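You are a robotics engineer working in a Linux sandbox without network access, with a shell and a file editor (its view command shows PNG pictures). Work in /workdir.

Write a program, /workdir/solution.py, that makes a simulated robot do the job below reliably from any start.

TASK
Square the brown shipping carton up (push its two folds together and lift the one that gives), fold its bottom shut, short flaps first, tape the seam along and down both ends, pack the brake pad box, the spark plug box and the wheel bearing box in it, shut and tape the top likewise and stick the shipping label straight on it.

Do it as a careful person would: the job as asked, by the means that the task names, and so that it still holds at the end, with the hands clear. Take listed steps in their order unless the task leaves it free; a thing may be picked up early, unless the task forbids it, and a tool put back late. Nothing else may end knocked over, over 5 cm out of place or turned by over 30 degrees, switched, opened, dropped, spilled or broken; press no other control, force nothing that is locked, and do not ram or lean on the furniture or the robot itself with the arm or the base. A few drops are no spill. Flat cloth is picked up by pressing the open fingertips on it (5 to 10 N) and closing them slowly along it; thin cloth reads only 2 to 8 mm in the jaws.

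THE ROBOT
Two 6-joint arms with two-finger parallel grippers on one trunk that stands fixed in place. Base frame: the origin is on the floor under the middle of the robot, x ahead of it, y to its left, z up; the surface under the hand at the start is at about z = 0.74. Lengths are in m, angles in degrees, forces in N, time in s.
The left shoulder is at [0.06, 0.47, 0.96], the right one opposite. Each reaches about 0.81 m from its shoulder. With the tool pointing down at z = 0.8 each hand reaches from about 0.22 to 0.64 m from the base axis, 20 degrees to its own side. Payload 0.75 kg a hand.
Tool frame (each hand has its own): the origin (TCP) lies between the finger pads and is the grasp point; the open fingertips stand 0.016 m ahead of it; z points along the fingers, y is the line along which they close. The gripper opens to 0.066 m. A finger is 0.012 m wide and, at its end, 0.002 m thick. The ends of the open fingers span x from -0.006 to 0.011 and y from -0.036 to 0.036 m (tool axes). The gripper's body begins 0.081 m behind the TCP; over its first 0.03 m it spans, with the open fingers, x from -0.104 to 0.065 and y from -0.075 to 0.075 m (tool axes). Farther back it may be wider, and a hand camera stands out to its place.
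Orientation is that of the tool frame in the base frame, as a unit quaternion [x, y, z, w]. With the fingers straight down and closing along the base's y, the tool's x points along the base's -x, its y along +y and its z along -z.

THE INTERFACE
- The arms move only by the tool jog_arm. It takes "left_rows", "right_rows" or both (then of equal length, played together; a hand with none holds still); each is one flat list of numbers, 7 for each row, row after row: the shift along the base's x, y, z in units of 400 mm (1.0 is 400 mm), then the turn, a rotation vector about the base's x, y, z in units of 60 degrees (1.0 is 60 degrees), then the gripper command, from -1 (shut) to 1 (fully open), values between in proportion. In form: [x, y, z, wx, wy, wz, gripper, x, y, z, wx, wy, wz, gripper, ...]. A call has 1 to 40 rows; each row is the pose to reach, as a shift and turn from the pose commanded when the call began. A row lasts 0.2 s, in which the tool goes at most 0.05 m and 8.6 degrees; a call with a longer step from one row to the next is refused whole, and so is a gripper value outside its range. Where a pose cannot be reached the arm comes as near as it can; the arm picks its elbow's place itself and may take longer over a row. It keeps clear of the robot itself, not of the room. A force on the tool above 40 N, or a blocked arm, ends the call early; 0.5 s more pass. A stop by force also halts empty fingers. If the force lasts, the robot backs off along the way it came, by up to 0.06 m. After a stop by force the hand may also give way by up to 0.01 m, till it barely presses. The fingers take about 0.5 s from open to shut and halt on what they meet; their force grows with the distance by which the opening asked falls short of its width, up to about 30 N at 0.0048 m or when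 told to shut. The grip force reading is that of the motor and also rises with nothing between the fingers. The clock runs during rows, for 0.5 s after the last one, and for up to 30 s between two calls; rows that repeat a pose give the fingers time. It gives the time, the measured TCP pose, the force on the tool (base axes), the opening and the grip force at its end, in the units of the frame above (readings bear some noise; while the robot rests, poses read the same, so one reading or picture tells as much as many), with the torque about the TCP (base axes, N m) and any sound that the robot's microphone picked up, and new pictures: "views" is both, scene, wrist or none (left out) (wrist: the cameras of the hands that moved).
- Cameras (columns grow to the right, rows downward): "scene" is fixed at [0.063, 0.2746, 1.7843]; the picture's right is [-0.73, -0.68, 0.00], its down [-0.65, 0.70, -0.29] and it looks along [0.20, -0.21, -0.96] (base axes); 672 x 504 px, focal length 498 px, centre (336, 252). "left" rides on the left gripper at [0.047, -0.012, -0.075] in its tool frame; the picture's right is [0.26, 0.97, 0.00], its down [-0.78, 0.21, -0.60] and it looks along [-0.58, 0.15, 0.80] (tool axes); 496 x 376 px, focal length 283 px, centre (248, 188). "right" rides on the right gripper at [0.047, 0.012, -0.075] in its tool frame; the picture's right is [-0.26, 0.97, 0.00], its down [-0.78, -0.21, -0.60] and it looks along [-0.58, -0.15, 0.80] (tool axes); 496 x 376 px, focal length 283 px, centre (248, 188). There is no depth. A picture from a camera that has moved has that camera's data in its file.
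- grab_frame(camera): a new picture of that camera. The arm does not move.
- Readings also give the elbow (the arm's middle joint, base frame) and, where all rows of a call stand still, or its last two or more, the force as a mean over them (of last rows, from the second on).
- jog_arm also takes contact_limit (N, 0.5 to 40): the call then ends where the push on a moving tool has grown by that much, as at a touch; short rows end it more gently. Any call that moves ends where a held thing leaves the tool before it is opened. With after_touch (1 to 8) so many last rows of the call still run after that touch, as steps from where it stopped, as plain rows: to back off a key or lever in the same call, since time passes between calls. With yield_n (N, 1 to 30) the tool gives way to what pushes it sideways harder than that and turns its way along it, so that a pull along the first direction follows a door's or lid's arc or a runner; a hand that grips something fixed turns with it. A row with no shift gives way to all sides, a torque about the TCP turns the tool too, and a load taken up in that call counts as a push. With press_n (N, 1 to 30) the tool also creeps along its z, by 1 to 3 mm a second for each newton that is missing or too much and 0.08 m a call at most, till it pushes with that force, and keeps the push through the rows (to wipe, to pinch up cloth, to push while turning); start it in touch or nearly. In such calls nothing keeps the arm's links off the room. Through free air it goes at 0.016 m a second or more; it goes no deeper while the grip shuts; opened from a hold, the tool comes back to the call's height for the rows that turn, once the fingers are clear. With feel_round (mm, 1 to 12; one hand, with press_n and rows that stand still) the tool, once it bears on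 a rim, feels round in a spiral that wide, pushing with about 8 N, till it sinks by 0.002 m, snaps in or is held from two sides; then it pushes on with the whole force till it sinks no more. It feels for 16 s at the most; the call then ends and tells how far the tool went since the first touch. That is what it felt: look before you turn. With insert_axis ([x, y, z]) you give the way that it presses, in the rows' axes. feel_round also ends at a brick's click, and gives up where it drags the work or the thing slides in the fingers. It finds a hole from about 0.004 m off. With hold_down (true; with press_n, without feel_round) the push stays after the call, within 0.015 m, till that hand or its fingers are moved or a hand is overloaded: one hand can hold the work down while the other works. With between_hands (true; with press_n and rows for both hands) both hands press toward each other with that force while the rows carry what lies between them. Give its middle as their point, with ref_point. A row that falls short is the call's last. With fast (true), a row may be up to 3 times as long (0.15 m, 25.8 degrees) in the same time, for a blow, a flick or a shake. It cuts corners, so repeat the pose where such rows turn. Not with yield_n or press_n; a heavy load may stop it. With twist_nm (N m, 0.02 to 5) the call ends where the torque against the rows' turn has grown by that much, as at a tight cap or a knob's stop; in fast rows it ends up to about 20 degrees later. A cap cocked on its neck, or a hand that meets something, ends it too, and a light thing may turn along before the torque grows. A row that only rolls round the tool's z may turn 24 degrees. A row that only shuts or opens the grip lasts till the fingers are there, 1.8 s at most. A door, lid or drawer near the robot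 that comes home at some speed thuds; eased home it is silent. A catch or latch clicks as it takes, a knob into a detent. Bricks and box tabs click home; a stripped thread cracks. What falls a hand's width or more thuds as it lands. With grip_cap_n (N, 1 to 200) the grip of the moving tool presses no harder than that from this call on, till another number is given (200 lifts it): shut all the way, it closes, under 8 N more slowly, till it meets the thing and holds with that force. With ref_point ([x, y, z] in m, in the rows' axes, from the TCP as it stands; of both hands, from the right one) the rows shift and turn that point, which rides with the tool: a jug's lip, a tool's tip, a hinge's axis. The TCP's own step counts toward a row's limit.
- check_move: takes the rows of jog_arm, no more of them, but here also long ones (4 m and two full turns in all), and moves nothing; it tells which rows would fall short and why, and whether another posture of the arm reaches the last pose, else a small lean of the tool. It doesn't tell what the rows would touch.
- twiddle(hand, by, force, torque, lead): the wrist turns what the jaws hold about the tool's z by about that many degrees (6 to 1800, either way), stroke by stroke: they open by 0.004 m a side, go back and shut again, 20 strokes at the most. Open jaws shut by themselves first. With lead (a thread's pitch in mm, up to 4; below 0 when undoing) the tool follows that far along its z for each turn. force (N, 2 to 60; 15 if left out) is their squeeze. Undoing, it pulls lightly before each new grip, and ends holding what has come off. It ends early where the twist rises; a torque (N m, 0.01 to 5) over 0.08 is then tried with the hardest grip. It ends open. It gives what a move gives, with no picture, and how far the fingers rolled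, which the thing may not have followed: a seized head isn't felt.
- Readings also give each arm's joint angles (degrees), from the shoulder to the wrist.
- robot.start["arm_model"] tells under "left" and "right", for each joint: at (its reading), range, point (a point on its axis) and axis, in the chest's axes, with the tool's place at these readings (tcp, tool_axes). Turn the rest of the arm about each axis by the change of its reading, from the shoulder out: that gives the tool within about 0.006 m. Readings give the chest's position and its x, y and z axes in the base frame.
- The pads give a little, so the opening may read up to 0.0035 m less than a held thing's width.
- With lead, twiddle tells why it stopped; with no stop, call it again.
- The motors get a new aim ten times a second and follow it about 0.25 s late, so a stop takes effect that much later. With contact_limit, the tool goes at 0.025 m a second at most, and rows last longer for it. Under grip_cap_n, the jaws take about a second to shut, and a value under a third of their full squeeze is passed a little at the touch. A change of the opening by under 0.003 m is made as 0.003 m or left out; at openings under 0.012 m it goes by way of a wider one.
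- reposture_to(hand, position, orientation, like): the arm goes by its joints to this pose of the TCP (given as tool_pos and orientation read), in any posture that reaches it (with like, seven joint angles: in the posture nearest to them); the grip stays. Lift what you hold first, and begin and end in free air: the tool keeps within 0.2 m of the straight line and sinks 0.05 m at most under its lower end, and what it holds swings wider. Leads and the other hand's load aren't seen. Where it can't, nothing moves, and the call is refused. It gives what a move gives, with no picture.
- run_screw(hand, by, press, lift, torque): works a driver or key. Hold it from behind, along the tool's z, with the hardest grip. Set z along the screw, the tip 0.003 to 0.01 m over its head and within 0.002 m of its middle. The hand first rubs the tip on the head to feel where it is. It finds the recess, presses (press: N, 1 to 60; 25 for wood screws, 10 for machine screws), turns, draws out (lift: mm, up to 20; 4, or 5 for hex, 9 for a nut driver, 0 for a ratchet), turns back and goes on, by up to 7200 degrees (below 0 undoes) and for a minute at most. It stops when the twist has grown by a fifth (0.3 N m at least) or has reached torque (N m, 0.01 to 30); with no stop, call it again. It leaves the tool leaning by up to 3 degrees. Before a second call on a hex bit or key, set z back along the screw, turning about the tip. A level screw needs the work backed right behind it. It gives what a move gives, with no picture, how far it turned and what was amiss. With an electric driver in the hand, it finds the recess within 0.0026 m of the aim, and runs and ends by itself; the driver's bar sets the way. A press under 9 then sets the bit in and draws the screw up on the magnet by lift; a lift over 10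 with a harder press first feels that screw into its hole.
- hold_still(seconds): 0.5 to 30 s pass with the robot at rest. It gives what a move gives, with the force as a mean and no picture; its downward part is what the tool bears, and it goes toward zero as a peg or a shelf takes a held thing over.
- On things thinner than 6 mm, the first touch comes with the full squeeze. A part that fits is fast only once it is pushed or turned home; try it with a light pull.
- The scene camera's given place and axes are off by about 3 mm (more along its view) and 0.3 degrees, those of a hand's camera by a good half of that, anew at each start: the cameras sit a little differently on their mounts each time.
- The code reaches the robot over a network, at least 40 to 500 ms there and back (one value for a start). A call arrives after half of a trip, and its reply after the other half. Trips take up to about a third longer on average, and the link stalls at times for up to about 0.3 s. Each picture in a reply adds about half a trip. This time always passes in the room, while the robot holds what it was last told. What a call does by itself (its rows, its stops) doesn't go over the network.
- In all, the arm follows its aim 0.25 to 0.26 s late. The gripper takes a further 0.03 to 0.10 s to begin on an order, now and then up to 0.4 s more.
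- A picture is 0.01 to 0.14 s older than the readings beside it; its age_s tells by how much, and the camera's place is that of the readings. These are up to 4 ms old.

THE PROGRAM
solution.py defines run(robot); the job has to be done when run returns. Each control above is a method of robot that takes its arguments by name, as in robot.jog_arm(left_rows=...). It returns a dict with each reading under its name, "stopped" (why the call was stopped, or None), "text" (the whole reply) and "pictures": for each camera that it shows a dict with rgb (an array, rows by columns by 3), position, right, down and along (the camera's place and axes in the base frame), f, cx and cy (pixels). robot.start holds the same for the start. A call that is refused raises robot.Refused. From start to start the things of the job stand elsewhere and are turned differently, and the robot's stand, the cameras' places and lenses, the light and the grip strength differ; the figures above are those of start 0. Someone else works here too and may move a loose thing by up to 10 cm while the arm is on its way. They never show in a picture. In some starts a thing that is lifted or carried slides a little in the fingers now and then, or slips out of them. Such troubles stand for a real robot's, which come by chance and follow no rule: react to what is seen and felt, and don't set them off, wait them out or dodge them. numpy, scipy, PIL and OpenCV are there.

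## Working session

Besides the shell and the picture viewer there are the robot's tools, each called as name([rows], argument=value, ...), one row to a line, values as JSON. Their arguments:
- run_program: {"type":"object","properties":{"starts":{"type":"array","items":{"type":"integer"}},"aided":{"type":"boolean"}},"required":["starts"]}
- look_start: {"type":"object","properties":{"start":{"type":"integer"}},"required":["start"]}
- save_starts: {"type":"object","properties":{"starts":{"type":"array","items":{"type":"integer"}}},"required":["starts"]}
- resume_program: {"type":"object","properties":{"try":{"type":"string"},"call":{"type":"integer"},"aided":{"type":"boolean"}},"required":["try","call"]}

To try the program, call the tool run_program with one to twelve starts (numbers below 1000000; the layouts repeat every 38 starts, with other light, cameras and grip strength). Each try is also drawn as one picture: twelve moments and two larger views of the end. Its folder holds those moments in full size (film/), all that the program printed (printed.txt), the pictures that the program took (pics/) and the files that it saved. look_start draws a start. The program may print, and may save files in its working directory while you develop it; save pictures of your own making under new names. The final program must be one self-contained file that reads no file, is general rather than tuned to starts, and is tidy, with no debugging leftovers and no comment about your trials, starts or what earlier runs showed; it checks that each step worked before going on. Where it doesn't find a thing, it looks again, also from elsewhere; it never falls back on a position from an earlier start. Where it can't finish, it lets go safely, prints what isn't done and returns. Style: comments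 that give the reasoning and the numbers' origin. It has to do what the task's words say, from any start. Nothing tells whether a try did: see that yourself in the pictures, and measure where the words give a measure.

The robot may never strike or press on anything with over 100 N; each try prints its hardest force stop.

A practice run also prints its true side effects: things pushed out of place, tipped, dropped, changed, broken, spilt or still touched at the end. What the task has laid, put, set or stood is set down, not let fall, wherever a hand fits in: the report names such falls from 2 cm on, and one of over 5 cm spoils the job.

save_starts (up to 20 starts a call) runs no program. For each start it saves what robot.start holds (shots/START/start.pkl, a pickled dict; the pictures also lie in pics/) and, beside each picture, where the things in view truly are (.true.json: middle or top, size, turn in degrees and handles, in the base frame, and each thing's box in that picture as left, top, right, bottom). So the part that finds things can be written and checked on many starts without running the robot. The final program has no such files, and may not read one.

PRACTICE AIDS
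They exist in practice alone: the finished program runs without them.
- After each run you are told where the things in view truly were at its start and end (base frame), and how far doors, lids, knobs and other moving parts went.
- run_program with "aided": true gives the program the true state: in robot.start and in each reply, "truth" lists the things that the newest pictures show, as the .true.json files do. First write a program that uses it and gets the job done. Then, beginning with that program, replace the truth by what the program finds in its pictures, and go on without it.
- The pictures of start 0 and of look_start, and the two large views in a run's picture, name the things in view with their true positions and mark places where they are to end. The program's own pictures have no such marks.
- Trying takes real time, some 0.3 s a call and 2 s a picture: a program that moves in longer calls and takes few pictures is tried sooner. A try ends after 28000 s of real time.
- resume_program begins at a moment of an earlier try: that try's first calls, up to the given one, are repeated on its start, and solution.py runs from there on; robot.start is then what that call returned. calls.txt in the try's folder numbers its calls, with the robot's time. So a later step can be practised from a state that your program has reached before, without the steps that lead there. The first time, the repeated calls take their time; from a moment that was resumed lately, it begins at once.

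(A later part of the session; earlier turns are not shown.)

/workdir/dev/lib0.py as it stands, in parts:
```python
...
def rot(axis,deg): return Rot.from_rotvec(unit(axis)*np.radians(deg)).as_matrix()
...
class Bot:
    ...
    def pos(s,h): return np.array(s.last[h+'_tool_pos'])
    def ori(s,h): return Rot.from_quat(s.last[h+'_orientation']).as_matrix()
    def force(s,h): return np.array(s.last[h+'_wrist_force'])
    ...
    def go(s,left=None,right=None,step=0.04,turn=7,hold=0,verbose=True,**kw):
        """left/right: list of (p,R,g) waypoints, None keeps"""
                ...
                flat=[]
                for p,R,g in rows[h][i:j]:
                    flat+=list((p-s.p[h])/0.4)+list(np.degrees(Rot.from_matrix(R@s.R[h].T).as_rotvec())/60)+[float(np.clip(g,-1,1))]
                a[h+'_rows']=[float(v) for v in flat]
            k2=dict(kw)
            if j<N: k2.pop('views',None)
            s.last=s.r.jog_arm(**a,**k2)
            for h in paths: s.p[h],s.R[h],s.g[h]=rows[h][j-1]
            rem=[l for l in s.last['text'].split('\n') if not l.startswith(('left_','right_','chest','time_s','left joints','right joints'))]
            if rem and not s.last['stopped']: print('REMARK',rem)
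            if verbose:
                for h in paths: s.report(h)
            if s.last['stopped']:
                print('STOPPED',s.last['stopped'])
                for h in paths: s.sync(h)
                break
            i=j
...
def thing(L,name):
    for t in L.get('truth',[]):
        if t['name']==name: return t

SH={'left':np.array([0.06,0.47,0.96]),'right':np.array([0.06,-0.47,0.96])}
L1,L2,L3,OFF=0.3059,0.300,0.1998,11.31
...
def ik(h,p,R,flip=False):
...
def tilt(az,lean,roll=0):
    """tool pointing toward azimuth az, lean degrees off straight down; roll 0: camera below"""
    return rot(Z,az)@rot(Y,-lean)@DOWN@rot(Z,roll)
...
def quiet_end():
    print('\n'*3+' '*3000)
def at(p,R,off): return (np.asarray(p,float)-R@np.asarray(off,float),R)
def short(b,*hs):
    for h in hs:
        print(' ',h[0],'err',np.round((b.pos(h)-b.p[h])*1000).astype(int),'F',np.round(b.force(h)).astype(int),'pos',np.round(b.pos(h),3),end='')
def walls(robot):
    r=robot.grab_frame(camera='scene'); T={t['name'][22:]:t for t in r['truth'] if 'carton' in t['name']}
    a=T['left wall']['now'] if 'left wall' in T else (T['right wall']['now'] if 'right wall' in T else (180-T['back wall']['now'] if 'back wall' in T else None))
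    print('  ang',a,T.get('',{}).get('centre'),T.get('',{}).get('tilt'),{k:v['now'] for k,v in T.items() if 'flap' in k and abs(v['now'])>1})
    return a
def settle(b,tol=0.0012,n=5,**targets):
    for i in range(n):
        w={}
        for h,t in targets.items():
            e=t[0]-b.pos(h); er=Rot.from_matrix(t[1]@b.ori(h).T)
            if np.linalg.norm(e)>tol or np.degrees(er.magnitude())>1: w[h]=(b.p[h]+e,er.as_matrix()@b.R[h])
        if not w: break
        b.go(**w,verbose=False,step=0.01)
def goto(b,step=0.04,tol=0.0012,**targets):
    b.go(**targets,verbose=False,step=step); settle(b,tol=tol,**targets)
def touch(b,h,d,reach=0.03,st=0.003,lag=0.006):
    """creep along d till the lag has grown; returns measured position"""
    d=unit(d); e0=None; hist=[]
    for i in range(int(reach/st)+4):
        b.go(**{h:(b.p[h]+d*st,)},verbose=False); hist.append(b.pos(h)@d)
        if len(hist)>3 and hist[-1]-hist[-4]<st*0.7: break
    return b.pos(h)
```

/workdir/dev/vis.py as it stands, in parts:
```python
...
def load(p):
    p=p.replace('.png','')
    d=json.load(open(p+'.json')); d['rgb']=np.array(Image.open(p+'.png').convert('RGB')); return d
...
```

```bash
cd /workdir; for r in 004_start14 005_start14 006_start14; do echo == $r; sed -n '/^def run/,$p' runs/$r/solution.py; grep -v '^ *$' runs/$r/printed.txt | sed 's/  */ /g' | cut -c1-170 | head -30; done
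```

```text
== 004_start14
def run(robot):
    b=Bot(robot)
    r=b.go(left=([0.3,0.5,1.05],),right=([0.3,-0.4,1.05],),views='scene')
    b.go(left=([0.25,0.28,1.42],frame([0.2,-1,0],y=[1,0,0])@rot(Z,0),-1),views='scene')
    b.go(left=(None,None,1),hold=3,views='scene')
    b.go(left=(None,b.R['left']@rot(Z,-90),-1),hold=3,views='scene')
    b.go(left=([0.35,0.35,1.0],DOWN,-1))
    # touch the table in steps
    b.go(left=([0.408,0.26,0.80],DOWN,-1),right=([0.408,-0.22,0.80],DOWN,-1),hold=2)
    for z in (0.78,0.77,0.765,0.76,0.755,0.75,0.745,0.74,0.735,0.745,0.755,0.76):
        b.go(left=([0.408,0.26,z],),right=([0.408,-0.22,z],),hold=2)
    b.go(left=([0.408,0.26,0.755],),right=([0.408,-0.22,0.755],),hold=2,views='both')
    for k in range(1,8):
        b.go(left=([0.408,0.26-0.007*k,0.755],),right=([0.408,-0.22+0.007*k,0.755],),hold=2)
        print([ (t['name'][21:],t['centre'],t.get('now')) for t in robot.grab_frame(camera='scene')['truth'] if 'wall' in t['name']])
    b.go(left=(None,),right=(None,),views='both')
t=2.6 l cmd [0.3 0.5 1.05] err mm [ 2.1 -1.4 2.6] deg [-0.3 -0.1 -0.1] F [3.6, 0.1, 2.1] w 0.066 g 0.1 q [ -7 -21 113 0 89 -7]
t=2.6 r cmd [ 0.3 -0.4 1.05] err mm [1.4 1.5 8.1] deg [ 1.4 0.2 -0.1] F [4.2, 2.0, 1.9] w 0.066 g 0.0 q [ 16 -20 111 0 90 16]
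t=7.0 l cmd [0.25 0.28 1.42] err mm [5. 1.1 1.1] deg [-0.7 1. 0.1] F [-2.2, 1.3, -4.1] w 0.0 g 22.7 q [ -3 -29 85 85 82 -55]
t=9.0 l cmd [0.25 0.28 1.42] err mm [5.5 0.9 1.5] deg [-0.7 0.8 0.3] F [-0.7, 2.2, -2.5] w 0.0656 g 0.0 q [ -2 -29 85 85 82 -55]
t=12.9 l cmd [0.25 0.28 1.42] err mm [5.8 1.1 0.3] deg [0.2 0.6 1.3] F [-0.9, 0.5, -3.6] w 0.0 g 23.8 q [ -2 -29 84 84 82 36]
t=16.5 l cmd [0.35 0.35 1. ] err mm [0. 2. 4.9] deg [-0.5 -0.7 0. ] F [0.1, 0.0, 2.6] w 0.0 g 23.5 q [ 22 -8 110 0 78 22]
t=19.4 l cmd [0.408 0.26 0.8 ] err mm [-5. 5.9 0.2] deg [0.3 0.1 0.1] F [-4.0, 3.2, 1.9] w 0.0 g 23.5 q [ 31 25 108 0 47 31]
t=19.4 r cmd [ 0.408 -0.22 0.8 ] err mm [-4. -6.7 5.4] deg [0.6 0.6 0.1] F [-4.1, -2.3, 2.5] w 0.0 g 23.5 q [ 35 28 102 1 50 34]
t=20.7 l cmd [0.408 0.26 0.78 ] err mm [-2.4 4.6 2.1] deg [ 0.1 -0.3 0.1] F [-1.4, 1.9, 2.2] w 0.0 g 23.7 q [ 31 28 108 0 44 31]
t=20.7 r cmd [ 0.408 -0.22 0.78 ] err mm [-1.6 -4.9 6.8] deg [0.8 0.2 0. ] F [-0.9, -1.2, 2.0] w 0.0 g 23.2 q [ 35 30 102 1 47 34]
t=22.0 l cmd [0.408 0.26 0.77 ] err mm [-2.4 3.9 2.9] deg [ 0.1 -0.3 0.1] F [-0.3, 1.6, 2.7] w 0.0 g 23.5 q [ 31 29 108 0 43 31]
t=22.0 r cmd [ 0.408 -0.22 0.77 ] err mm [-1. -4.5 7. ] deg [0.9 0.2 0. ] F [0.4, -0.9, 1.5] w 0.0 g 23.7 q [ 35 32 102 1 46 34]
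t=23.3 l cmd [0.408 0.26 0.765] err mm [-2.2 3.8 2.7] deg [ 0.1 -0.3 0.1] F [-1.1, 1.2, 1.9] w 0.0 g 23.8 q [ 31 30 108 0 42 31]
t=23.3 r cmd [ 0.408 -0.22 0.765] err mm [-0.4 -4.2 8.3] deg [1. 0. 0.] F [0.3, 0.4, 2.1] w 0.0 g 23.7 q [ 35 32 102 1 45 34]
t=24.6 l cmd [0.408 0.26 0.76 ] err mm [-2.5 3.9 2. ] deg [ 0.2 -0.2 0.1] F [-2.2, 2.6, 2.7] w 0.0 g 23.5 q [ 31 31 108 0 41 31]
t=24.6 r cmd [ 0.408 -0.22 0.76 ] err mm [-0.4 -3.8 8.9] deg [ 1. -0.1 0. ] F [0.5, 0.2, 2.2] w 0.0 g 23.3 q [ 35 33 102 1 44 34]
t=25.9 l cmd [0.408 0.26 0.755] err mm [-2.2 3.7 2.9] deg [ 0.1 -0.3 0.1] F [-0.8, 2.0, 1.2] w 0.0 g 24.1 q [ 31 31 108 0 40 31]
t=25.9 r cmd [ 0.408 -0.22 0.755] err mm [-0.8 -4.2 8.6] deg [ 1. -0.1 -0.1] F [1.0, -0.6, 2.3] w 0.0 g 23.7 q [ 35 33 103 1 44 34]
t=27.1 l cmd [0.408 0.26 0.75 ] err mm [-1.8 3.8 5.5] deg [ 0.1 -0.3 0.1] F [-2.1, 1.9, 7.4] w 0.0 g 23.4 q [ 31 32 108 0 40 31]
t=27.1 r cmd [ 0.408 -0.22 0.75 ] err mm [-1.2 -4.2 8.2] deg [1. 0. 0.] F [0.9, -0.2, 1.3] w 0.0 g 23.2 q [ 35 34 103 1 43 34]
t=28.4 l cmd [0.408 0.26 0.745] err mm [-1.6 3.8 10.4] deg [ 0.1 -0.3 0. ] F [-5.9, 4.3, 18.7] w 0.0 g 24.2 q [ 31 32 108 0 40 31]
t=28.4 r cmd [ 0.408 -0.22 0.745] err mm [-0.9 -4.2 10.9] deg [ 1. 0. -0.1] F [-1.2, -1.2, 8.1] w 0.0 g 23.5 q [ 35 34 103 1 43 34]
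t=29.7 l cmd [0.408 0.26 0.74 ] err mm [-1.4 3.8 15.2] deg [ 0.1 -0.5 0. ] F [-9.0, 7.4, 28.5] w 0.0 g 23.8 q [ 31 32 108 0 40 31]
t=29.7 r cmd [ 0.408 -0.22 0.74 ] err mm [-0.6 -4.2 15.7] deg [ 1. -0.1 -0.1] F [-4.4, -3.5, 16.7] w 0.0 g 23.2 q [ 35 34 103 1 42 34]
t=30.9 l cmd [0.408 0.26 0.735] err mm [-1.6 1.2 20.7] deg [-0.1 -0.5 -0. ] F [-1.9, -0.4, 0.4] w 0.0 g 0.0 q [ 31 32 108 0 40 31]
t=30.9 r cmd [ 0.408 -0.22 0.735] err mm [-1.2 -4.2 21.1] deg [0.9 0. 0. ] F [-1.7, -1.3, 1.5] w 0.0 g 23.5 q [ 35 34 103 1 43 34]
STOPPED stopped in row 3 (left hand): the force on the tool passed its limit at 40 N (the readings are from after the stop); the commanded pose is now the measured one
t=32.2 l cmd [0.408 0.26 0.745] err mm [-0.6 1.6 10.3] deg [ 0.1 -0.3 -0.3] F [-9.3, 6.1, 20.2] w 0.0004 g 1.5 q [ 31 32 108 -1 40 31]
t=32.2 r cmd [ 0.408 -0.22 0.745] err mm [-0.6 -4.1 10.6] deg [-0.2 0. -0.1] F [-14.3, -10.7, 24.6] w 0.0 g 23.3 q [ 35 34 102 1 43 34]
t=33.5 l cmd [0.408 0.26 0.755] err mm [-1.1 1.9 0.6] deg [ 0.3 -0.1 -0.3] F [-2.9, 2.3, 4.5] w 0.0 g 0.0 q [ 31 32 108 -1 40 31]
== 005_start14
def run(robot):
    b=Bot(robot)
    cx,cy=0.408,0.105
    RL=tilt(-90,25,-90); RR=tilt(90,40,90)
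    print(ik('left',*tip([cx,cy+.12,0.742],RL)),ik('right',*tip([cx,cy-.29,0.742],RR)))
    b.go(left=tip([cx,cy+0.145,0.86],RL)+(-1,),right=tip([cx,cy-0.31,0.86],RR)+(-1,))
    b.go(left=tip([cx,cy+0.14,0.738],RL),right=tip([cx,cy-0.305,0.735],RR),step=0.02,hold=2)
    b.go(left=tip([cx,cy+0.11,0.740],RL),right=tip([cx,cy-0.272,0.738],RR),step=0.01,hold=2,views='wrist')
    hy=cy-0.12
    for a in (5,10,20,35,50,70,90,100,110,100,90,80,70,60):
        r=0.152; t=np.radians(a)
        b.go(right=tip([cx,hy-r*np.cos(t),0.74+r*np.sin(t)],RR),step=0.015)
        state(robot)
    quiet_end()
[ 23.87218337 31.80770948 113.33183167 45.65803549 32.70893805
 -14.70109365] [ 22.84505263 36.378802 113.31011209 73.88218088 38.06849451
 -41.03550298]
t=2.4 l cmd [0.408 0.257 0.874] err mm [0.4 2.9 4. ] deg [ 0.3 -0.5 0.8] F [0.2, 0.6, 2.9] w 0.0 g 22.9 q [ 20 13 113 31 48 1]
t=2.4 r cmd [ 0.408 -0.215 0.872] err mm [-1.4 -1. 8.4] deg [ 0.7 -0.4 -0.4] F [1.0, 1.2, 2.4] w 0.0 g 23.3 q [ 20 16 115 56 48 -19]
t=4.7 l cmd [0.408 0.252 0.752] err mm [-1.7 3.9 9.2] deg [ 0.6 -0.1 0.4] F [1.7, -0.7, -4.8] w 0.0 g 23.4 q [ 21 30 116 45 33 -17]
t=4.7 r cmd [ 0.408 -0.21 0.747] err mm [16.5 3.7 45. ] deg [ 3.2 -4.5 -0.7] F [3.2, 1.7, 3.0] w 0.0 g 0.3 q [ 20 31 115 76 40 -45]
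STOPPED stopped in row 9 (right hand): the force on the tool passed its limit at 43 N (the readings are from after the stop); the commanded pose is now the measured one
t=6.8 l cmd [0.408 0.222 0.754] err mm [1.6 5.7 7.4] deg [ 0. -0.5 0.3] F [2.7, -2.0, -1.0] w 0.0 g 23.6 q [ 24 31 113 45 33 -13]
t=6.8 r cmd [ 0.408 -0.177 0.75 ] err mm [24.5 -4.1 40.1] deg [ 2.1 -4.8 -1.1] F [3.0, 1.1, 3.0] w 0.0 g 0.1 q [ 23 33 111 74 38 -40]
STOPPED stopped in row 7 (right hand): the force on the tool passed its limit at 40 N (the readings are from after the stop); the commanded pose is now the measured one
t=8.2 r cmd [ 0.408 -0.176 0.765] err mm [20.9 -3.9 23. ] deg [ 1.4 -4.3 -0.5] F [3.1, -1.8, 21.8] w 0.0 g 0.0 q [ 24 33 111 73 37 -38]
 C[0.408, 0.105, 0.742] yaw-90.0 tilt0; back bot=0; back top=0; back wall=178; front bot=0; front top=0; left bot=0; left top=0; left wall=2; right wall=2
t=9.3 r cmd [ 0.408 -0.175 0.778] err mm [12.8 -3. 9.3] deg [ 0.7 -2.2 -0.4] F [4.8, 1.2, 7.4] w 0.0 g 0.1 q [ 25 33 111 70 38 -35]
 C[0.408, 0.105, 0.742] yaw-90.0 tilt0; back bot=0; back top=0; back wall=178; front bot=0; front top=0; left bot=0; left top=0; left wall=2; right wall=2
t=10.7 r cmd [ 0.408 -0.168 0.804] err mm [ 0.3 -3.5 -7.4] deg [-0.3 0.5 -0.1] F [3.0, 1.1, -3.3] w 0.0 g 0.1 q [ 26 31 111 66 39 -28]
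 C[0.408, 0.105, 0.742] yaw-90.0 tilt0; back bot=0; back top=0; back wall=178; front bot=0; front top=0; left bot=0; left top=0; left wall=2; right wall=2
t=12.2 r cmd [ 0.408 -0.149 0.839] err mm [-2.3 -4.4 -9.1] deg [-0.5 1. -0.1] F [0.1, -0.4, -4.6] w 0.0 g 0.0 q [ 28 27 109 60 41 -18]
 C[0.408, 0.105, 0.742] yaw-90.0 tilt0; back bot=0; back top=0; back wall=178; front bot=0; front top=0; left bot=0; left top=0; left wall=2; right wall=2
t=13.8 r cmd [ 0.408 -0.123 0.868] err mm [ -2.2 -4.8 -11.3] deg [-0.7 1. -0. ] F [0.3, 0.5, -3.3] w 0.0 g 0.1 q [ 32 25 105 55 42 -8]
 C[0.408, 0.105, 0.742] yaw-90.0 tilt0; back bot=0; back top=0; back wall=178; front bot=0; front top=0; left bot=0; left top=0; left wall=2; right wall=2
t=15.5 r cmd [ 0.408 -0.077 0.895] err mm [ 0.2 -4.1 -2.5] deg [-0.2 0. 0. ] F [-4.1, -3.0, 0.3] w 0.0 g 0.1 q [37 25 97 49 43 4]
 C[0.408, 0.105, 0.742] yaw-90.0 tilt0; back bot=0; back top=0; back wall=178; front bot=0; front top=0; left bot=0; left top=0; left wall=2; right wall=2
t=17.4 r cmd [ 0.408 -0.025 0.904] err mm [ 0.8 -4.1 -3. ] deg [-0.3 -0. 0.1] F [-3.7, -4.2, 0.4] w 0.0 g 0.1 q [42 30 87 44 43 14]
 C[0.408, 0.105, 0.742] yaw-90.0 tilt0; back bot=0; back top=0; back wall=178; front bot=0; front top=0; left bot=0; left top=0; left wall=2; right wall=2
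t=18.7 r cmd [0.408 0.001 0.902] err mm [ 0.7 -4.5 -2.7] deg [-0.4 -0. 0.1] F [-5.5, -3.9, 0.8] w 0.0 g 0.0 q [44 33 81 42 44 19]
 C[0.408, 0.105, 0.742] yaw-90.0 tilt0; back bot=0; back top=0; back wall=178; front bot=0; front top=0; left bot=0; left top=0; left wall=2; right wall=2
t=20.1 r cmd [0.408 0.027 0.895] err mm [ 0.5 -4.3 -3.3] deg [-0.5 -0. 0.1] F [-5.2, -6.8, 0.2] w 0.0 g 0.0 q [46 37 76 40 44 22]
 C[0.408, 0.105, 0.742] yaw-90.0 tilt0; back bot=0; back top=0; back wall=178; front bot=0; front top=0; left bot=0; left top=0; left wall=2; right wall=2
t=21.4 r cmd [0.408 0.001 0.902] err mm [ 0.8 -0.7 -14. ] deg [-1.2 0.5 0.2] F [5.9, 6.6, -1.7] w 0.0 g 0.1 q [44 35 80 41 44 19]
== 006_start14
def run(robot):
    b=Bot(robot)
    cx,cy=0.408,0.105
    RL=tilt(-90,25,-90); RR=tilt(90,20,90)
    s=np.sign(RR[2,1]); off=[0,-s*0.033,0.0155]
    b.go(left=tip([cx,cy+0.145,0.86],RL)+(-1,),right=at([cx,cy-0.305,0.86],RR,off)+(1,))
    b.go(left=tip([cx,cy+0.14,0.735],RL),right=at([cx,cy-0.305,0.733],RR,off),step=0.02,hold=2)
    b.go(left=tip([cx,cy+0.11,0.737],RL),right=at([cx,cy-0.272,0.736],RR,off),step=0.01,hold=2,views='wrist')
    hy=cy-0.12
    for a,l in ((5,20),(10,20),(20,20),(35,20),(50,25),(70,30),(90,40),(100,45),(110,50),(100,45),(90,40),(80,40),(70,40),(60,40)):
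        r=0.154; t=np.radians(a)
        b.go(right=at([cx,hy-r*np.cos(t),0.74+r*np.sin(t)],tilt(90,l,90),off),step=0.015)
        state(robot)
    quiet_end()
t=2.0 l cmd [0.408 0.257 0.874] err mm [1. 2.4 4.4] deg [ 0.6 -0.3 0.8] F [0.2, 0.4, 2.6] w 0.0 g 23.0 q [ 20 14 113 31 49 1]
t=2.0 r cmd [ 0.408 -0.174 0.886] err mm [-1.7 -2.3 8.2] deg [ 0.6 -0.3 -0.3] F [1.0, 1.0, 2.3] w 0.066 g 0.0 q [ 33 18 101 22 51 21]
t=4.5 l cmd [0.408 0.252 0.749] err mm [-0.8 2.6 4.4] deg [ 0. -0.5 0.7] F [-0.3, 1.8, 3.8] w 0.0 g 23.5 q [ 21 31 116 48 32 -19]
t=4.5 r cmd [ 0.408 -0.174 0.759] err mm [-1.7 -2.4 9.5] deg [ 0.8 -0.2 -0.3] F [-1.8, -2.0, 7.0] w 0.066 g 0.3 q [ 33 33 106 32 34 7]
t=6.4 l cmd [0.408 0.222 0.751] err mm [-1.3 9.9 2.1] deg [ 0.5 -0.3 0.9] F [-3.7, 6.0, 5.0] w 0.0 g 23.4 q [ 24 32 114 46 31 -14]
t=6.4 r cmd [ 0.408 -0.141 0.762] err mm [ 3.6 -17. 6.2] deg [ 0.3 0.1 -1.5] F [-5.4, -11.5, 9.7] w 0.066 g 0.2 q [ 35 35 102 29 35 13]
t=7.7 r cmd [ 0.408 -0.143 0.779] err mm [ -2.5 -14.8 -8.8] deg [-0.5 1.3 -0.9] F [1.7, -3.0, -5.2] w 0.066 g 0.0 q [ 35 34 102 28 37 15]
 C[0.406, 0.106, 0.743] yaw-91.0 tilt0; back bot=0; back top=0; back wall=178; front bot=0; front top=0; left bot=0; left top=0; left wall=2
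t=8.8 r cmd [ 0.408 -0.141 0.793] err mm [ -4. -15.6 -9.9] deg [-0.7 1.4 -0.9] F [1.2, -3.0, -3.9] w 0.066 g 0.0 q [ 35 33 102 27 38 16]
 C[0.406, 0.106, 0.746] yaw-91.0 tilt2; back bot=0; back top=0; back wall=178; front bot=0; front top=0; left bot=0; left top=0; left wall=2
t=10.1 r cmd [ 0.408 -0.134 0.819] err mm [ -0.9 -19.9 -11.6] deg [-1.1 1.5 -1.1] F [0.5, -6.2, -3.6] w 0.066 g 0.1 q [ 36 30 100 24 42 20]
 C[0.407, 0.107, 0.753] yaw-91.0 tilt6; back bot=0; back top=0; back wall=178; front bot=0; front top=0; left bot=0; left top=0; left wall=2
t=11.6 r cmd [ 0.408 -0.115 0.854] err mm [ 9.3 -32.2 -14.6] deg [-1.8 1.5 -2.4] F [0.5, -11.7, -2.1] w 0.066 g 0.0 q [36 28 96 20 48 26]
 C[0.41, 0.109, 0.763] yaw-89.0 tilt10; back bot=0; back top=0; back wall=178; front bot=0; front top=-0; left bot=0; left top=0; left wall=2
t=13.2 r cmd [ 0.408 -0.091 0.886] err mm [ 17.6 -37.7 -13.2] deg [-2.6 0.8 -2.7] F [-0.4, -16.8, 1.2] w 0.066 g 0.2 q [36 27 92 24 50 25]
 C[0.414, 0.115, 0.776] yaw-88.0 tilt16; back bot=0; back top=0; back wall=178; front bot=0; front top=-0; left bot=0; left top=0; left wall=2
t=14.9 r cmd [ 0.408 -0.047 0.915] err mm [ 0.6 -7.9 -0. ] deg [ 0.1 0.4 -0.6] F [-4.5, -6.0, 1.1] w 0.066 g 0.0 q [42 28 84 29 51 28]
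 C[0.41, 0.126, 0.802] yaw-90.0 tilt30; back bot=0; back top=0; back wall=178; front bot=-0; front top=-0; left bot=0; left top=0; left wall=2
t=16.6 r cmd [0.408 0. 0.927] err mm [ 36.3 -38.7 12.5] deg [-0.2 -1.6 -3.7] F [-3.6, -25.2, 14.1] w 0.066 g 0.2 q [39 29 81 38 47 22]
 C[0.419, 0.129, 0.807] yaw-85.0 tilt33; back bot=0; back top=0; back wall=178; front bot=-0; front top=-0; left bot=0; left top=0; left wall=2
t=18.4 r cmd [0.408 0.024 0.926] err mm [ 64.5 -59.1 25.3] deg [ 0.5 -3. -6.8] F [-3.5, -2.2, -0.9] w 0.066 g 0.0 q [37 30 79 45 44 17]
STOPPED stopped in row 2 (right hand): the arm was blocked (hand on something outside); the commanded pose is now the measured one
 C[0.426, 0.13, 0.808] yaw-81.0 tilt33; back bot=0; back top=0; back wall=178; front bot=-0; front top=-0; left bot=0; left top=0; left wall=2
t=21.0 r cmd [0.408 0.047 0.92 ] err mm [ 86. -75.7 28.8] deg [-0.5 -3.9 -9. ] F [2.1, 1.5, -0.9] w 0.066 g 0.1 q [36 33 76 51 41 12]
STOPPED stopped in row 8 (right hand): the arm was blocked (hand on something outside); the commanded pose is now the measured one
 C[0.433, 0.138, 0.805] yaw-79.0 tilt32; back bot=0; back top=0; back wall=178; front bot=-0; front top=-0; left bot=0; left top=0; left wall=2
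t=23.3 r cmd [0.408 0.024 0.926] err mm [ 59.8 -49.4 19.1] deg [ 0.5 -2.4 -6.6] F [1.0, -24.7, 12.6] w 0.066 g 0.1 q [38 32 78 45 44 18]
 C[0.426, 0.141, 0.806] yaw-82.0 tilt33; back bot=0; back top=0; back wall=178; front bot=-0; front top=-0; left bot=0; left top=0; left wall=2
t=25.4 r cmd [0.408 0. 0.927] err mm [ 59.3 -47.3 11.4] deg [ 0.2 -2.3 -6.1] F [6.3, 4.6, -1.6] w 0.066 g 0.2 q [37 30 79 38 46 22]
 C[0.426, 0.139, 0.802] yaw-83.0 tilt30; back bot=0; back top=0; back wall=178; front bot=-0; front top=-0; left bot=0; left top=0; left wall=2
```

```bash
cd /workdir; ls runs/011_start7 runs/012_start7; cat > /tmp/fit.py <<'E'
import pickle,sys,glob
sys.path.insert(0,'/workdir/dev')
from lib0 import *
log=pickle.load(open(glob.glob('/workdir/runs/01[12]_start7/**/log.pkl',recursive=True)[0],'rb'))
def fk(h,q):
    s=1 if h=='right' else -1
    B=rot(Z,s*q[0]); F=B@rot(Y,q[1]+q[2]); R=F@rot(Z,s*q[3])@rot(Y,q[4])@rot(Z,s*q[5])
    return SH[h]+L1*(B@rot(Y,q[1]+OFF))[:,2]+L2*F[:,2]+L3*R[:,2],R
def jac(h,q):
    p,R=fk(h,q); J=np.zeros((6,6))
    for i in range(6):
        d=np.array(q,float); d[i]+=0.01; p2,R2=fk(h,d)
        J[:3,i]=(p2-p)/np.radians(0.01); J[3:,i]=Rot.from_matrix(R2@R.T).as_rotvec()/np.radians(0.01)
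    return J
for h in ('left','right'):
    T=[];E=[]
    for l in log:
        if l['h']!=h or l['qc'] is None or l['qm'] is None: continue
        J=jac(h,l['qm']); T.append(J.T@np.r_[l['F'],l['M']]); E.append(np.radians(l['qm']-l['qc']))
    T=np.array(T);E=np.array(E)
    for i in range(6):
        A=np.c_[E[:,i],np.ones(len(E))]; c=np.linalg.lstsq(A,T[:,i],rcond=None)[0]
        print(h,i,np.round(c,2),'res',np.round(np.std(A@c-T[:,i]),3),'sd',np.round(np.std(T[:,i]),3),'E sd deg',np.round(np.degrees(E[:,i].std()),2),'mean',np.round(np.degrees(E[:,i].mean()),2))
E
python3 /tmp/fit.py
```

```text
runs/011_start7:
calls.txt
film
film.png
log.pkl
pics
printed.txt
solution.py

runs/012_start7:
calls.txt
film
film.png
pics
printed.txt
solution.py
left 0 [10.64  0.05] res 0.291 sd 0.299 E sd deg 0.36 mean -0.44
left 1 [12.42 -0.07] res 0.525 sd 0.539 E sd deg 0.56 mean 0.31
left 2 [75.16  0.34] res 1.157 sd 1.37 E sd deg 0.56 mean -0.35
left 3 [-0.84  0.01] res 0.162 sd 0.162 E sd deg 0.95 mean 1.11
left 4 [11.87 -0.23] res 0.792 sd 0.799 E sd deg 0.53 mean 0.7
left 5 [0.76 0.02] res 0.062 sd 0.064 E sd deg 1.2 mean -0.76
right 0 [19.56  0.27] res 0.298 sd 0.354 E sd deg 0.56 mean -0.71
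right 1 [-0.04  0.17] res 0.63 sd 0.63 E sd deg 1.5 mean 0.9
right 2 [8.86 0.34] res 1.61 sd 1.644 E sd deg 2.14 mean -1.58
right 3 [-1.14 -0.02] res 0.159 sd 0.16 E sd deg 0.9 mean 1.17
right 4 [-0.2  0. ] res 0.993 sd 0.993 E sd deg 1.53 mean 2.02
right 5 [1.01 0.01] res 0.053 sd 0.057 E sd deg 1.17 mean -0.84
```

```bash
cd /workdir; cat > dev/e6.py <<'E'
def run(robot):
    b=Bot(robot)
    cx,cy=0.458,0.055
    RL=tilt(-90,25,-90); RR=tilt(90,22,90)
    oL=np.array([0,-np.sign(RL[2,1])*0.033,0.0155]); oR=np.array([0,-np.sign(RR[2,1])*0.033,0.0155])
    kw=dict(verbose=False); yl=cy+0.12; yr=cy-0.29
    b.go(left=at([cx,yl+0.02,0.86],RL,oL)+(1,),right=at([cx,yr-0.02,0.86],RR,oR)+(1,),**kw)
    b.go(left=at([cx,yl+0.02,0.75],RL,oL),right=at([cx,yr-0.02,0.75],RR,oR),step=0.02,hold=1,**kw)
    settle(b,left=at([cx,yl+0.018,0.75],RL,oL),right=at([cx,yr-0.018,0.75],RR,oR))
    zl=(touch(b,'left',-Z)+b.ori('left')@oL)[2]; zr=(touch(b,'right',-Z)+b.ori('right')@oR)[2]; print('z',zl,zr)
    def tips(): return [np.round(b.pos(h)+b.ori(h)@o-[0,0,z],4) for h,o,z in (('left',oL,zl),('right',oR,zr))]
    for hl,hr in ((0.003,0.009),(0.0015,0.0075),(0.0045,0.0105)):
        print('heights',hl,hr)
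        goto(b,left=at([cx,yl+0.012,zl+hl],RL,oL),right=at([cx,yr-0.012,zr+hr],RR,oR),step=0.005,tol=0.0007)
        pl,pr=b.p['left'].copy(),b.p['right'].copy()
        for d,up in ((0.012,0),(0.024,0),(0.032,0.002),(0.036,0.012),(0.042,0.02)):
            b.go(left=(pl-[0,d,0],),right=(pr+[0,d,up],),step=0.005,hold=1,**kw)
            print(*tips(),end=''); short(b,'left','right'); a=walls(robot)
            if a>5: break
        if a>5: break
        b.go(left=(pl,),right=(pr,),step=0.01,**kw)
        t=thing(robot.grab_frame(camera='scene'),'brown shipping carton'); cx,cy=t['centre'][:2]; yl=cy+0.12; yr=cy-0.29
    quiet_end()
E
cat dev/lib0.py dev/e6.py > solution.py
```

```text
(no output)
```

run_program(starts=[7], aided=true)

```text
start 7: the program ran to its end; ended at 91 s after 73 calls; force stops 3, the hardest at 40 N; side effects: sp carton left is still touched; sp label is still touched; picture: runs/014_start7/film.png
truly, at the start (base frame, m): brown shipping carton middle [0.458, 0.055, 0.742], turned -90.0 degrees; brake pad box middle [0.442, 0.303, 0.755], turned 40.0 degrees; brown shipping carton inside top [0.413, 0.055, 0.828], turned -90.0 degrees; spark plug box middle [0.332, 0.224, 0.752], turned 38.0 degrees; wheel bearing box middle [0.323, -0.34, 0.752], turned -84.0 degrees; shipping label middle [0.543, 0.305, 0.815], turned -90.0 degrees; brown shipping carton back bottom flap middle [0.364, -0.115, 0.752], turned to 0.0 degrees (shut 90.0, open 0.0); brown shipping carton back wall middle [0.458, -0.115, 0.752], turned to 178.0 degrees (shut 90.0, open 0.0); brown shipping carton front bottom flap middle [0.364, 0.055, 0.742], turned to 0.0 degrees (shut 90.0, open 0.0); brown shipping carton left bottom flap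 middle [0.368, 0.09, 0.749], turned to 0.0 degrees (shut 90.0, open 0.0); brown shipping carton left wall middle [0.458, 0.09, 0.749], turned to 2.0 degrees (shut 90.0, open 0.0); brown shipping carton back top flap middle [0.552, -0.115, 0.752], turned to 0.0 degrees (shut 90.0, open 0.0); label feeder middle [0.569, 0.305, 0.777], turned -90.0 degrees; brown shipping carton left top flap middle [0.548, 0.09, 0.749], turned to 0.0 degrees (shut 90.0, open 0.0); brown shipping carton front top flap middle [0.552, 0.055, 0.742], turned to 0.0 degrees (shut 90.0, open 0.0); red tape gun middle [0.482, -0.381, 0.769], turned 10.0 degrees
truly, at the end (base frame, m): brown shipping carton middle [0.482, 0.124, 0.742], turned -88.0 degrees; brake pad box middle [0.442, 0.303, 0.755], turned 40.0 degrees; brown shipping carton inside top [0.438, 0.122, 0.828], turned -88.0 degrees; spark plug box middle [0.322, 0.251, 0.752], turned 26.0 degrees; wheel bearing box middle [0.323, -0.34, 0.752], turned -84.0 degrees; shipping label middle [0.561, 0.315, 0.815], turned -101.0 degrees; brown shipping carton left wall middle [0.481, 0.159, 0.749], turned to 2.0 degrees (shut 90.0, open 0.0); brown shipping carton right wall middle [0.488, -0.081, 0.745], turned to 2.0 degrees (shut 90.0, open 0.0); brown shipping carton left top flap middle [0.571, 0.161, 0.749], turned to -0.0 degrees (shut 90.0, open 0.0); brown shipping carton left bottom flap middle [0.391, 0.156, 0.749], turned to -0.0 degrees (shut 90.0, open 0.0); label feeder middle [0.569, 0.305, 0.777], turned -90.0 degrees; brown shipping carton front top flap middle [0.576, 0.126, 0.742], turned to 0.0 degrees (shut 90.0, open 0.0); brown shipping carton front bottom flap middle [0.389, 0.121, 0.742], turned to 0.1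 degrees (shut 90.0, open 0.0); brown shipping carton back wall middle [0.487, -0.046, 0.752], turned to 178.0 degrees (shut 90.0, open 0.0); brown shipping carton right top flap middle [0.578, -0.079, 0.745], turned to -0.0 degrees (shut 90.0, open 0.0); brown shipping carton back bottom flap middle [0.393, -0.049, 0.752], turned to 0.0 degrees (shut 90.0, open 0.0)
truly, parts that move: brown shipping carton back bottom flap turns from 90 (shut) to 0 (open) degrees: 0 at the start, 0 to 0 on the way, 0 at the end; brown shipping carton back wall turns from 90 (shut) to 0 (open) degrees: 178 at the start, 178 to 178 on the way, 178 at the end; brown shipping carton front bottom flap turns from 90 (shut) to 0 (open) degrees: 0 at the start, 0 to 0.1 on the way, 0.1 at the end; brown shipping carton left bottom flap turns from 90 (shut) to 0 (open) degrees: 0 at the start, 0 to 0 on the way, -0 at the end; brown shipping carton left wall turns from 90 (shut) to 0 (open) degrees: 2 at the start, 2 to 2.1 on the way, 2 at the end; brown shipping carton back top flap turns from 90 (shut) to 0 (open) degrees: 0 at the start, 0 to 0 on the way, 0 at the end; brown shipping carton left top flap turns from 90 (shut) to 0 (open) degrees: 0 at the start, 0 to 0 on the way, -0 at the end; brown shipping carton front top flap turns from 90 (shut) to 0 (open) degrees: 0 at the start, 0 to 0 on the way, 0 at the end
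```

```bash
cd /workdir; cat > dev/last.sh <<'E'
#!/bin/bash
# last.sh [n]: printed text of the newest run(s)
for d in $(ls -d /workdir/runs/* | tail -${1:-1}); do echo "== $d"; grep -v '^ *$' $d/printed.txt | sed 's/  */ /g' | cut -c1-${2:-260}; done
E
chmod +x dev/last.sh; dev/last.sh
```

```text
== /workdir/runs/014_start7
z 0.7396779749079204 0.7366028984201898
heights 0.003 0.009
[0.4634 0.1778 0.009 ] [ 0.459 -0.2389 0.0134] l err [-4 5 -1] F [-5 3 2] pos [0.463 0.154 0.777] r err [-6 -5 0] F [-4 -3 1] pos [ 0.459 -0.214 0.777] ang 2.0 [0.458, 0.055, 0.742] 0 {}
[0.4638 0.1652 0.0092] [ 0.4604 -0.2263 0.0159] l err [-3 5 -1] F [-5 4 2] pos [0.464 0.142 0.777] r err [-5 -5 2] F [-5 -2 1] pos [ 0.46 -0.202 0.779] ang 2.0 [0.458, 0.055, 0.742] 0 {}
[0.463 0.1571 0.0096] [ 0.4597 -0.2187 0.0178] l err [-4 5 -1] F [-5 4 2] pos [0.463 0.134 0.777] r err [-6 -5 2] F [-5 -3 2] pos [ 0.46 -0.194 0.781] ang 2.0 [0.458, 0.055, 0.742] 0 {}
[0.4636 0.1533 0.0086] [ 0.4581 -0.2162 0.0204] l err [-3 5 -2] F [-5 4 1] pos [0.463 0.13 0.776] r err [-7 -6 -5] F [-2 -2 -3] pos [ 0.458 -0.191 0.784] ang 2.0 [0.458, 0.055, 0.742] 0 {}
[0.4636 0.1478 0.0085] [ 0.4568 -0.2108 0.0233] l err [-3 5 -2] F [-6 4 2] pos [0.463 0.124 0.776] r err [ -8 -7 -10] F [-2 -1 -3] pos [ 0.457 -0.186 0.786] ang 2.0 [0.458, 0.055, 0.742] 0 {}
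heights 0.0015 0.0075
[0.4636 0.2058 0.0064] [ 0.4583 -0.2152 0.0076] l err [ -4 -21 33] F [-16 4 36] pos [0.464 0.182 0.774] r err [-5 -4 2] F [-5 -2 3] pos [ 0.458 -0.19 0.771] ang 2.1 [0.463, 0.102, 0.742] 0 {}
STOPPED stopped in row 2 (left hand): the force on the tool passed its limit at 40 N (the readings are from after the stop); the commanded pose is now the measured one
[0.4661 0.2037 0.0077] [ 0.4578 -0.2131 0.0077] l err [0 0 0] F [ 4 -2 4] pos [0.466 0.181 0.776] r err [0 0 0] F [0 0 0] pos [ 0.458 -0.188 0.771] ang 2.0 [0.466, 0.102, 0.742] 0 {}
STOPPED stopped in row 8 (left hand): the force on the tool passed its limit at 40 N (the readings are from after the stop); the commanded pose is now the measured one
[0.4746 0.1978 0.0077] [ 0.4625 -0.1964 0.0093] l err [0 0 0] F [0 0 4] pos [0.474 0.176 0.776] r err [0 0 0] F [ 0 -1 0] pos [ 0.463 -0.171 0.772] ang 2.0 [0.474, 0.095, 0.742] 0 {}
REMARK ['stops so far: 2, the hardest at 40 N']
[0.4842 0.1938 0.007 ] [ 0.4616 -0.191 0.0137] l err [15 -6 35] F [-7 8 34] pos [0.483 0.173 0.777] r err [-1 -4 -4] F [-2 -2 -1] pos [ 0.462 -0.166 0.777] ang 2.1 [0.482, 0.091, 0.742] 0 {}
REMARK ['stops so far: 2, the hardest at 40 N']
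[0.4846 0.1936 0.0068] [ 0.4608 -0.1863 0.0172] l err [15 0 35] F [-14 12 35] pos [0.483 0.173 0.776] r err [-2 -5 -9] F [ 0 -1 -2] pos [ 0.462 -0.161 0.78 ] ang 2.1 [0.482, 0.09, 0.742] 0 {}
REMARK ['stops so far: 2, the hardest at 40 N']
heights 0.0045 0.0105
REMARK ['stops so far: 2, the hardest at 40 N']
REMARK ['stops so far: 2, the hardest at 40 N']
REMARK ['stops so far: 2, the hardest at 40 N']
REMARK ['stops so far: 2, the hardest at 40 N']
REMARK ['stops so far: 2, the hardest at 40 N']
REMARK ['stops so far: 2, the hardest at 40 N']
REMARK ['stops so far: 2, the hardest at 40 N']
[0.4826 0.2259 0.0068] [ 0.4808 -0.1966 0.0116] l err [ 0 -10 19] F [-12 3 21] pos [0.483 0.203 0.774] r err [ 0 -3 2] F [-5 -3 2] pos [ 0.481 -0.172 0.775] ang 2.0 [0.482, 0.121, 0.742] 0 {}
REMARK ['stops so far: 2, the hardest at 40 N']
[0.4837 0.2253 0.0064] [ 0.4806 -0.1843 0.0109] l err [ 2 1 18] F [-19 11 26] pos [0.486 0.202 0.774] r err [ 0 -3 1] F [-5 -5 2] pos [ 0.481 -0.16 0.774] ang 2.1 [0.483, 0.121, 0.742] 0 {}
STOPPED stopped in row 3 (left hand): the force on the tool passed its limit at 40 N (the readings are from after the stop); the commanded pose is now the measured one
[0.4841 0.2247 0.0075] [ 0.4795 -0.1766 0.0123] l err [0 0 0] F [-1 0 6] pos [0.487 0.201 0.775] r err [0 0 0] F [-1 -1 1] pos [ 0.48 -0.152 0.776] ang 2.0 [0.483, 0.12, 0.742] 0 {}
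REMARK ['stops so far: 3, the hardest at 40 N']
[0.487 0.2238 0.007 ] [ 0.4796 -0.1752 0.0159] l err [ 7 12 19] F [-19 15 30] pos [0.49 0.201 0.775] r err [-1 -5 -6] F [-3 -1 -1] pos [ 0.48 -0.15 0.779] ang 2.0 [0.485, 0.12, 0.742] 0 {}
REMARK ['stops so far: 3, the hardest at 40 N']
[0.4865 0.2232 0.0081] [ 0.477 -0.1738 0.0178] l err [ 7 18 20] F [-6 5 4] pos [0.49 0.2 0.776] r err [ -3 -10 -13] F [-2 -1 -2] pos [ 0.478 -0.148 0.781] ang 2.0 [0.485, 0.119, 0.742] 0 {}
REMARK ['stops so far: 3, the hardest at 40 N']
```

```bash
cd /workdir; python3 - <<'E'
import re
s=open('dev/lib0.py').read()
s=s.replace("'left joints','right joints'))]","'left joints','right joints','stops so far'))]")
s+='''
def fk(h,q):
    s=1 if h=='right' else -1
    B=rot(Z,s*q[0]); F=B@rot(Y,q[1]+q[2]); R=F@rot(Z,s*q[3])@rot(Y,q[4])@rot(Z,s*q[5])
    return SH[h]+L1*(B@rot(Y,q[1]+OFF))[:,2]+L2*F[:,2]+L3*R[:,2],R
'''
open('dev/lib0.py','w').write(s)
E
cat > dev/e7.py <<'E'
def run(robot):
    import pickle
    b=Bot(robot); rng=np.random.default_rng(1); log=[]
    q00={h:np.delete(b.last[h+'_joint angles'],2) for h in ('left','right')}
    for h in ('left','right'):
        r=b.go(**{h:(b.p[h]+[0,0,0.03],)},contact_limit=0.5,verbose=True); print(r['text'])
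    H=('left','right')
    for i in range(160):
        w={}
        for h,s in (('left',1),('right',-1)):
            while True:
                if i%8==0:
                    p=np.array([rng.uniform(0.28,0.52),s*rng.uniform(0.15,0.4),rng.uniform(0.9,1.1)]); R=tilt(-s*rng.uniform(20,90),rng.uniform(0,60),rng.uniform(-90,90)); q=ik(h,p,R)
                else:
                    q=ik(h,b.p[h],b.R[h])+rng.normal(size=6)*[0,2,1,.5,1,.3,.5,1][i%8]; p,R=fk(h,q)
                if q is not None and 20<q[4]<115 and q[2]>30 and abs(q[3])<130 and abs(q[5])<130 and p[2]>0.88 and s*p[1]>0.12 and p[0]<0.55: break
            w[h]=(p,R,1)
        q0={h:ik(h,b.pos(h),b.ori(h)) for h in w}
        b.go(**w,verbose=False,hold=int(rng.integers(0,2)))
        for h in w: log.append(dict(i=i,h=h,q0=q0[h],qc=ik(h,b.p[h],b.R[h]),q=np.delete(b.last[h+'_joint angles'],2),qm=ik(h,b.pos(h),b.ori(h)),F=b.force(h),M=b.last[h+'_moment'],p=b.p[h],pm=b.pos(h),text=b.last['text']))
    pickle.dump(log,open('log.pkl','wb'))
    quiet_end()
E
cat dev/lib0.py dev/e7.py > solution.py
```

```text
(no output)
```

run_program(starts=[7,14], aided=true)

```text
start 7: the program ran to its end; ended at 247 s after 162 calls; force stops 0; side effects: none; picture: runs/015_start7/film.png
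truly, at the start (base frame, m): brown shipping carton middle [0.458, 0.055, 0.742], turned -90.0 degrees; brake pad box middle [0.442, 0.303, 0.755], turned 40.0 degrees; brown shipping carton inside top [0.413, 0.055, 0.828], turned -90.0 degrees; spark plug box middle [0.332, 0.224, 0.752], turned 38.0 degrees; wheel bearing box middle [0.323, -0.34, 0.752], turned -84.0 degrees; shipping label middle [0.543, 0.305, 0.815], turned -90.0 degrees; brown shipping carton back bottom flap middle [0.364, -0.115, 0.752], turned to 0.0 degrees (shut 90.0, open 0.0); brown shipping carton back wall middle [0.458, -0.115, 0.752], turned to 178.0 degrees (shut 90.0, open 0.0); brown shipping carton front bottom flap middle [0.364, 0.055, 0.742], turned to 0.0 degrees (shut 90.0, open 0.0); brown shipping carton left bottom flap middle [0.368, 0.09, 0.749], turned to 0.0 degrees (shut 90.0, open 0.0); brown shipping carton left wall middle [0.458, 0.09, 0.749], turned to 2.0 degrees (shut 90.0, open 0.0); brown shipping carton back top flap middle [0.552, -0.115, 0.752], turned to 0.0 degrees (shut 90.0, open 0.0); label feeder middle [0.569, 0.305, 0.777], turned -90.0 degrees; brown shipping carton left top flap middle [0.548, 0.09, 0.749], turned to 0.0 degrees (shut 90.0, open 0.0); brown shipping carton front top flap middle [0.552, 0.055, 0.742], turned to 0.0 degrees (shut 90.0, open 0.0); red tape gun middle [0.482, -0.381, 0.769], turned 10.0 degrees
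truly, at the end (base frame, m): brown shipping carton middle [0.458, 0.055, 0.742], turned -90.0 degrees; brake pad box middle [0.442, 0.303, 0.755], turned 40.0 degrees; brown shipping carton inside top [0.413, 0.055, 0.828], turned -90.0 degrees; spark plug box middle [0.332, 0.224, 0.752], turned 38.0 degrees; wheel bearing box middle [0.323, -0.34, 0.752], turned -84.0 degrees; shipping label middle [0.543, 0.305, 0.815], turned -90.0 degrees; red tape gun middle [0.482, -0.381, 0.769], turned 10.0 degrees; label feeder middle [0.569, 0.305, 0.777], turned -90.0 degrees; brown shipping carton right wall middle [0.458, -0.15, 0.745], turned to 2.0 degrees (shut 90.0, open 0.0); brown shipping carton back bottom flap middle [0.364, -0.115, 0.752], turned to 0.0 degrees (shut 90.0, open 0.0); brown shipping carton back wall middle [0.458, -0.115, 0.752], turned to 178.0 degrees (shut 90.0, open 0.0); brown shipping carton right top flap middle [0.548, -0.15, 0.745], turned to -0.0 degrees (shut 90.0, open 0.0); brown shipping carton left bottom flap middle [0.368, 0.09, 0.749], turned to 0.0 degrees (shut 90.0, open 0.0); brown shipping carton back top flap middle [0.552, -0.115, 0.752], turned to 0.0 degrees (shut 90.0, open 0.0); brown shipping carton left wall middle [0.458, 0.09, 0.749], turned to 2.0 degrees (shut 90.0, open 0.0)
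truly, parts that move: brown shipping carton back bottom flap turns from 90 (shut) to 0 (open) degrees: 0 at the start, 0 to 0 on the way, 0 at the end; brown shipping carton back wall turns from 90 (shut) to 0 (open) degrees: 178 at the start, 178 to 178 on the way, 178 at the end; brown shipping carton front bottom flap turns from 90 (shut) to 0 (open) degrees: 0 at the start, 0 to 0 on the way, 0 at the end; brown shipping carton left bottom flap turns from 90 (shut) to 0 (open) degrees: 0 at the start, 0 to 0 on the way, 0 at the end; brown shipping carton left wall turns from 90 (shut) to 0 (open) degrees: 2 at the start, 2 to 2 on the way, 2 at the end; brown shipping carton back top flap turns from 90 (shut) to 0 (open) degrees: 0 at the start, 0 to 0 on the way, 0 at the end; brown shipping carton left top flap turns from 90 (shut) to 0 (open) degrees: 0 at the start, 0 to 0 on the way, 0 at the end; brown shipping carton front top flap turns from 90 (shut) to 0 (open) degrees: 0 at the start, 0 to 0 on the way, 0 at the end

start 14: the program ran to its end; ended at 209 s after 162 calls; force stops 0; side effects: none; picture: runs/015_start14/film.png
truly, at the start (base frame, m): brown shipping carton middle [0.408, 0.105, 0.742], turned -90.0 degrees; brake pad box middle [0.298, 0.289, 0.755], turned -132.0 degrees; brown shipping carton inside top [0.363, 0.105, 0.828], turned -90.0 degrees; spark plug box middle [0.37, 0.435, 0.752], turned 118.0 degrees; wheel bearing box middle [0.273, -0.29, 0.752], turned -84.0 degrees; shipping label middle [0.493, 0.355, 0.815], turned -90.0 degrees; brown shipping carton back bottom flap middle [0.314, -0.065, 0.752], turned to 0.0 degrees (shut 90.0, open 0.0); label feeder middle [0.519, 0.355, 0.777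], turned -90.0 degrees; brown shipping carton back wall middle [0.408, -0.065, 0.752], turned to 178.0 degrees (shut 90.0, open 0.0); brown shipping carton front bottom flap middle [0.314, 0.105, 0.742], turned to 0.0 degrees (shut 90.0, open 0.0); brown shipping carton left bottom flap middle [0.318, 0.14, 0.749], turned to 0.0 degrees (shut 90.0, open 0.0); brown shipping carton left wall middle [0.408, 0.14, 0.749], turned to 2.0 degrees (shut 90.0, open 0.0); brown shipping carton back top flap middle [0.502, -0.065, 0.752], turned to 0.0 degrees (shut 90.0, open 0.0); brown shipping carton front top flap middle [0.502, 0.105, 0.742], turned to 0.0 degrees (shut 90.0, open 0.0); brown shipping carton left top flap middle [0.498, 0.14, 0.749], turned to 0.0 degrees (shut 90.0, open 0.0); red tape gun middle [0.432, -0.331, 0.769], turned 10.0 degrees
truly, at the end (base frame, m): brown shipping carton middle [0.408, 0.105, 0.742], turned -90.0 degrees; brake pad box middle [0.298, 0.289, 0.755], turned -132.0 degrees; brown shipping carton inside top [0.363, 0.105, 0.828], turned -90.0 degrees; spark plug box middle [0.37, 0.435, 0.752], turned 118.0 degrees; wheel bearing box middle [0.273, -0.29, 0.752], turned -84.0 degrees; shipping label middle [0.493, 0.355, 0.815], turned -90.0 degrees; red tape gun middle [0.432, -0.331, 0.769], turned 10.0 degrees; label feeder middle [0.519, 0.355, 0.777], turned -90.0 degrees; brown shipping carton left wall middle [0.408, 0.14, 0.749], turned to 2.0 degrees (shut 90.0, open 0.0); brown shipping carton left bottom flap middle [0.318, 0.14, 0.749], turned to 0.0 degrees (shut 90.0, open 0.0); brown shipping carton left top flap middle [0.498, 0.14, 0.749], turned to 0.0 degrees (shut 90.0, open 0.0); brown shipping carton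 right wall middle [0.408, -0.1, 0.745], turned to 2.0 degrees (shut 90.0, open 0.0); brown shipping carton front bottom flap middle [0.314, 0.105, 0.742], turned to 0.0 degrees (shut 90.0, open 0.0); brown shipping carton right top flap middle [0.498, -0.1, 0.745], turned to -0.0 degrees (shut 90.0, open 0.0); brown shipping carton back wall middle [0.408, -0.065, 0.752], turned to 178.0 degrees (shut 90.0, open 0.0); brown shipping carton front top flap middle [0.502, 0.105, 0.742], turned to 0.0 degrees (shut 90.0, open 0.0)
truly, parts that move: brown shipping carton back bottom flap turns from 90 (shut) to 0 (open) degrees: 0 at the start, 0 to 0 on the way, 0 at the end; brown shipping carton back wall turns from 90 (shut) to 0 (open) degrees: 178 at the start, 178 to 178 on the way, 178 at the end; brown shipping carton front bottom flap turns from 90 (shut) to 0 (open) degrees: 0 at the start, 0 to 0 on the way, 0 at the end; brown shipping carton left bottom flap turns from 90 (shut) to 0 (open) degrees: 0 at the start, 0 to 0 on the way, 0 at the end; brown shipping carton left wall turns from 90 (shut) to 0 (open) degrees: 2 at the start, 2 to 2 on the way, 2 at the end; brown shipping carton back top flap turns from 90 (shut) to 0 (open) degrees: 0 at the start, 0 to 0 on the way, 0 at the end; brown shipping carton front top flap turns from 90 (shut) to 0 (open) degrees: 0 at the start, 0 to 0 on the way, 0 at the end; brown shipping carton left top flap turns from 90 (shut) to 0 (open) degrees: 0 at the start, 0 to 0 on the way, 0 at the end
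```

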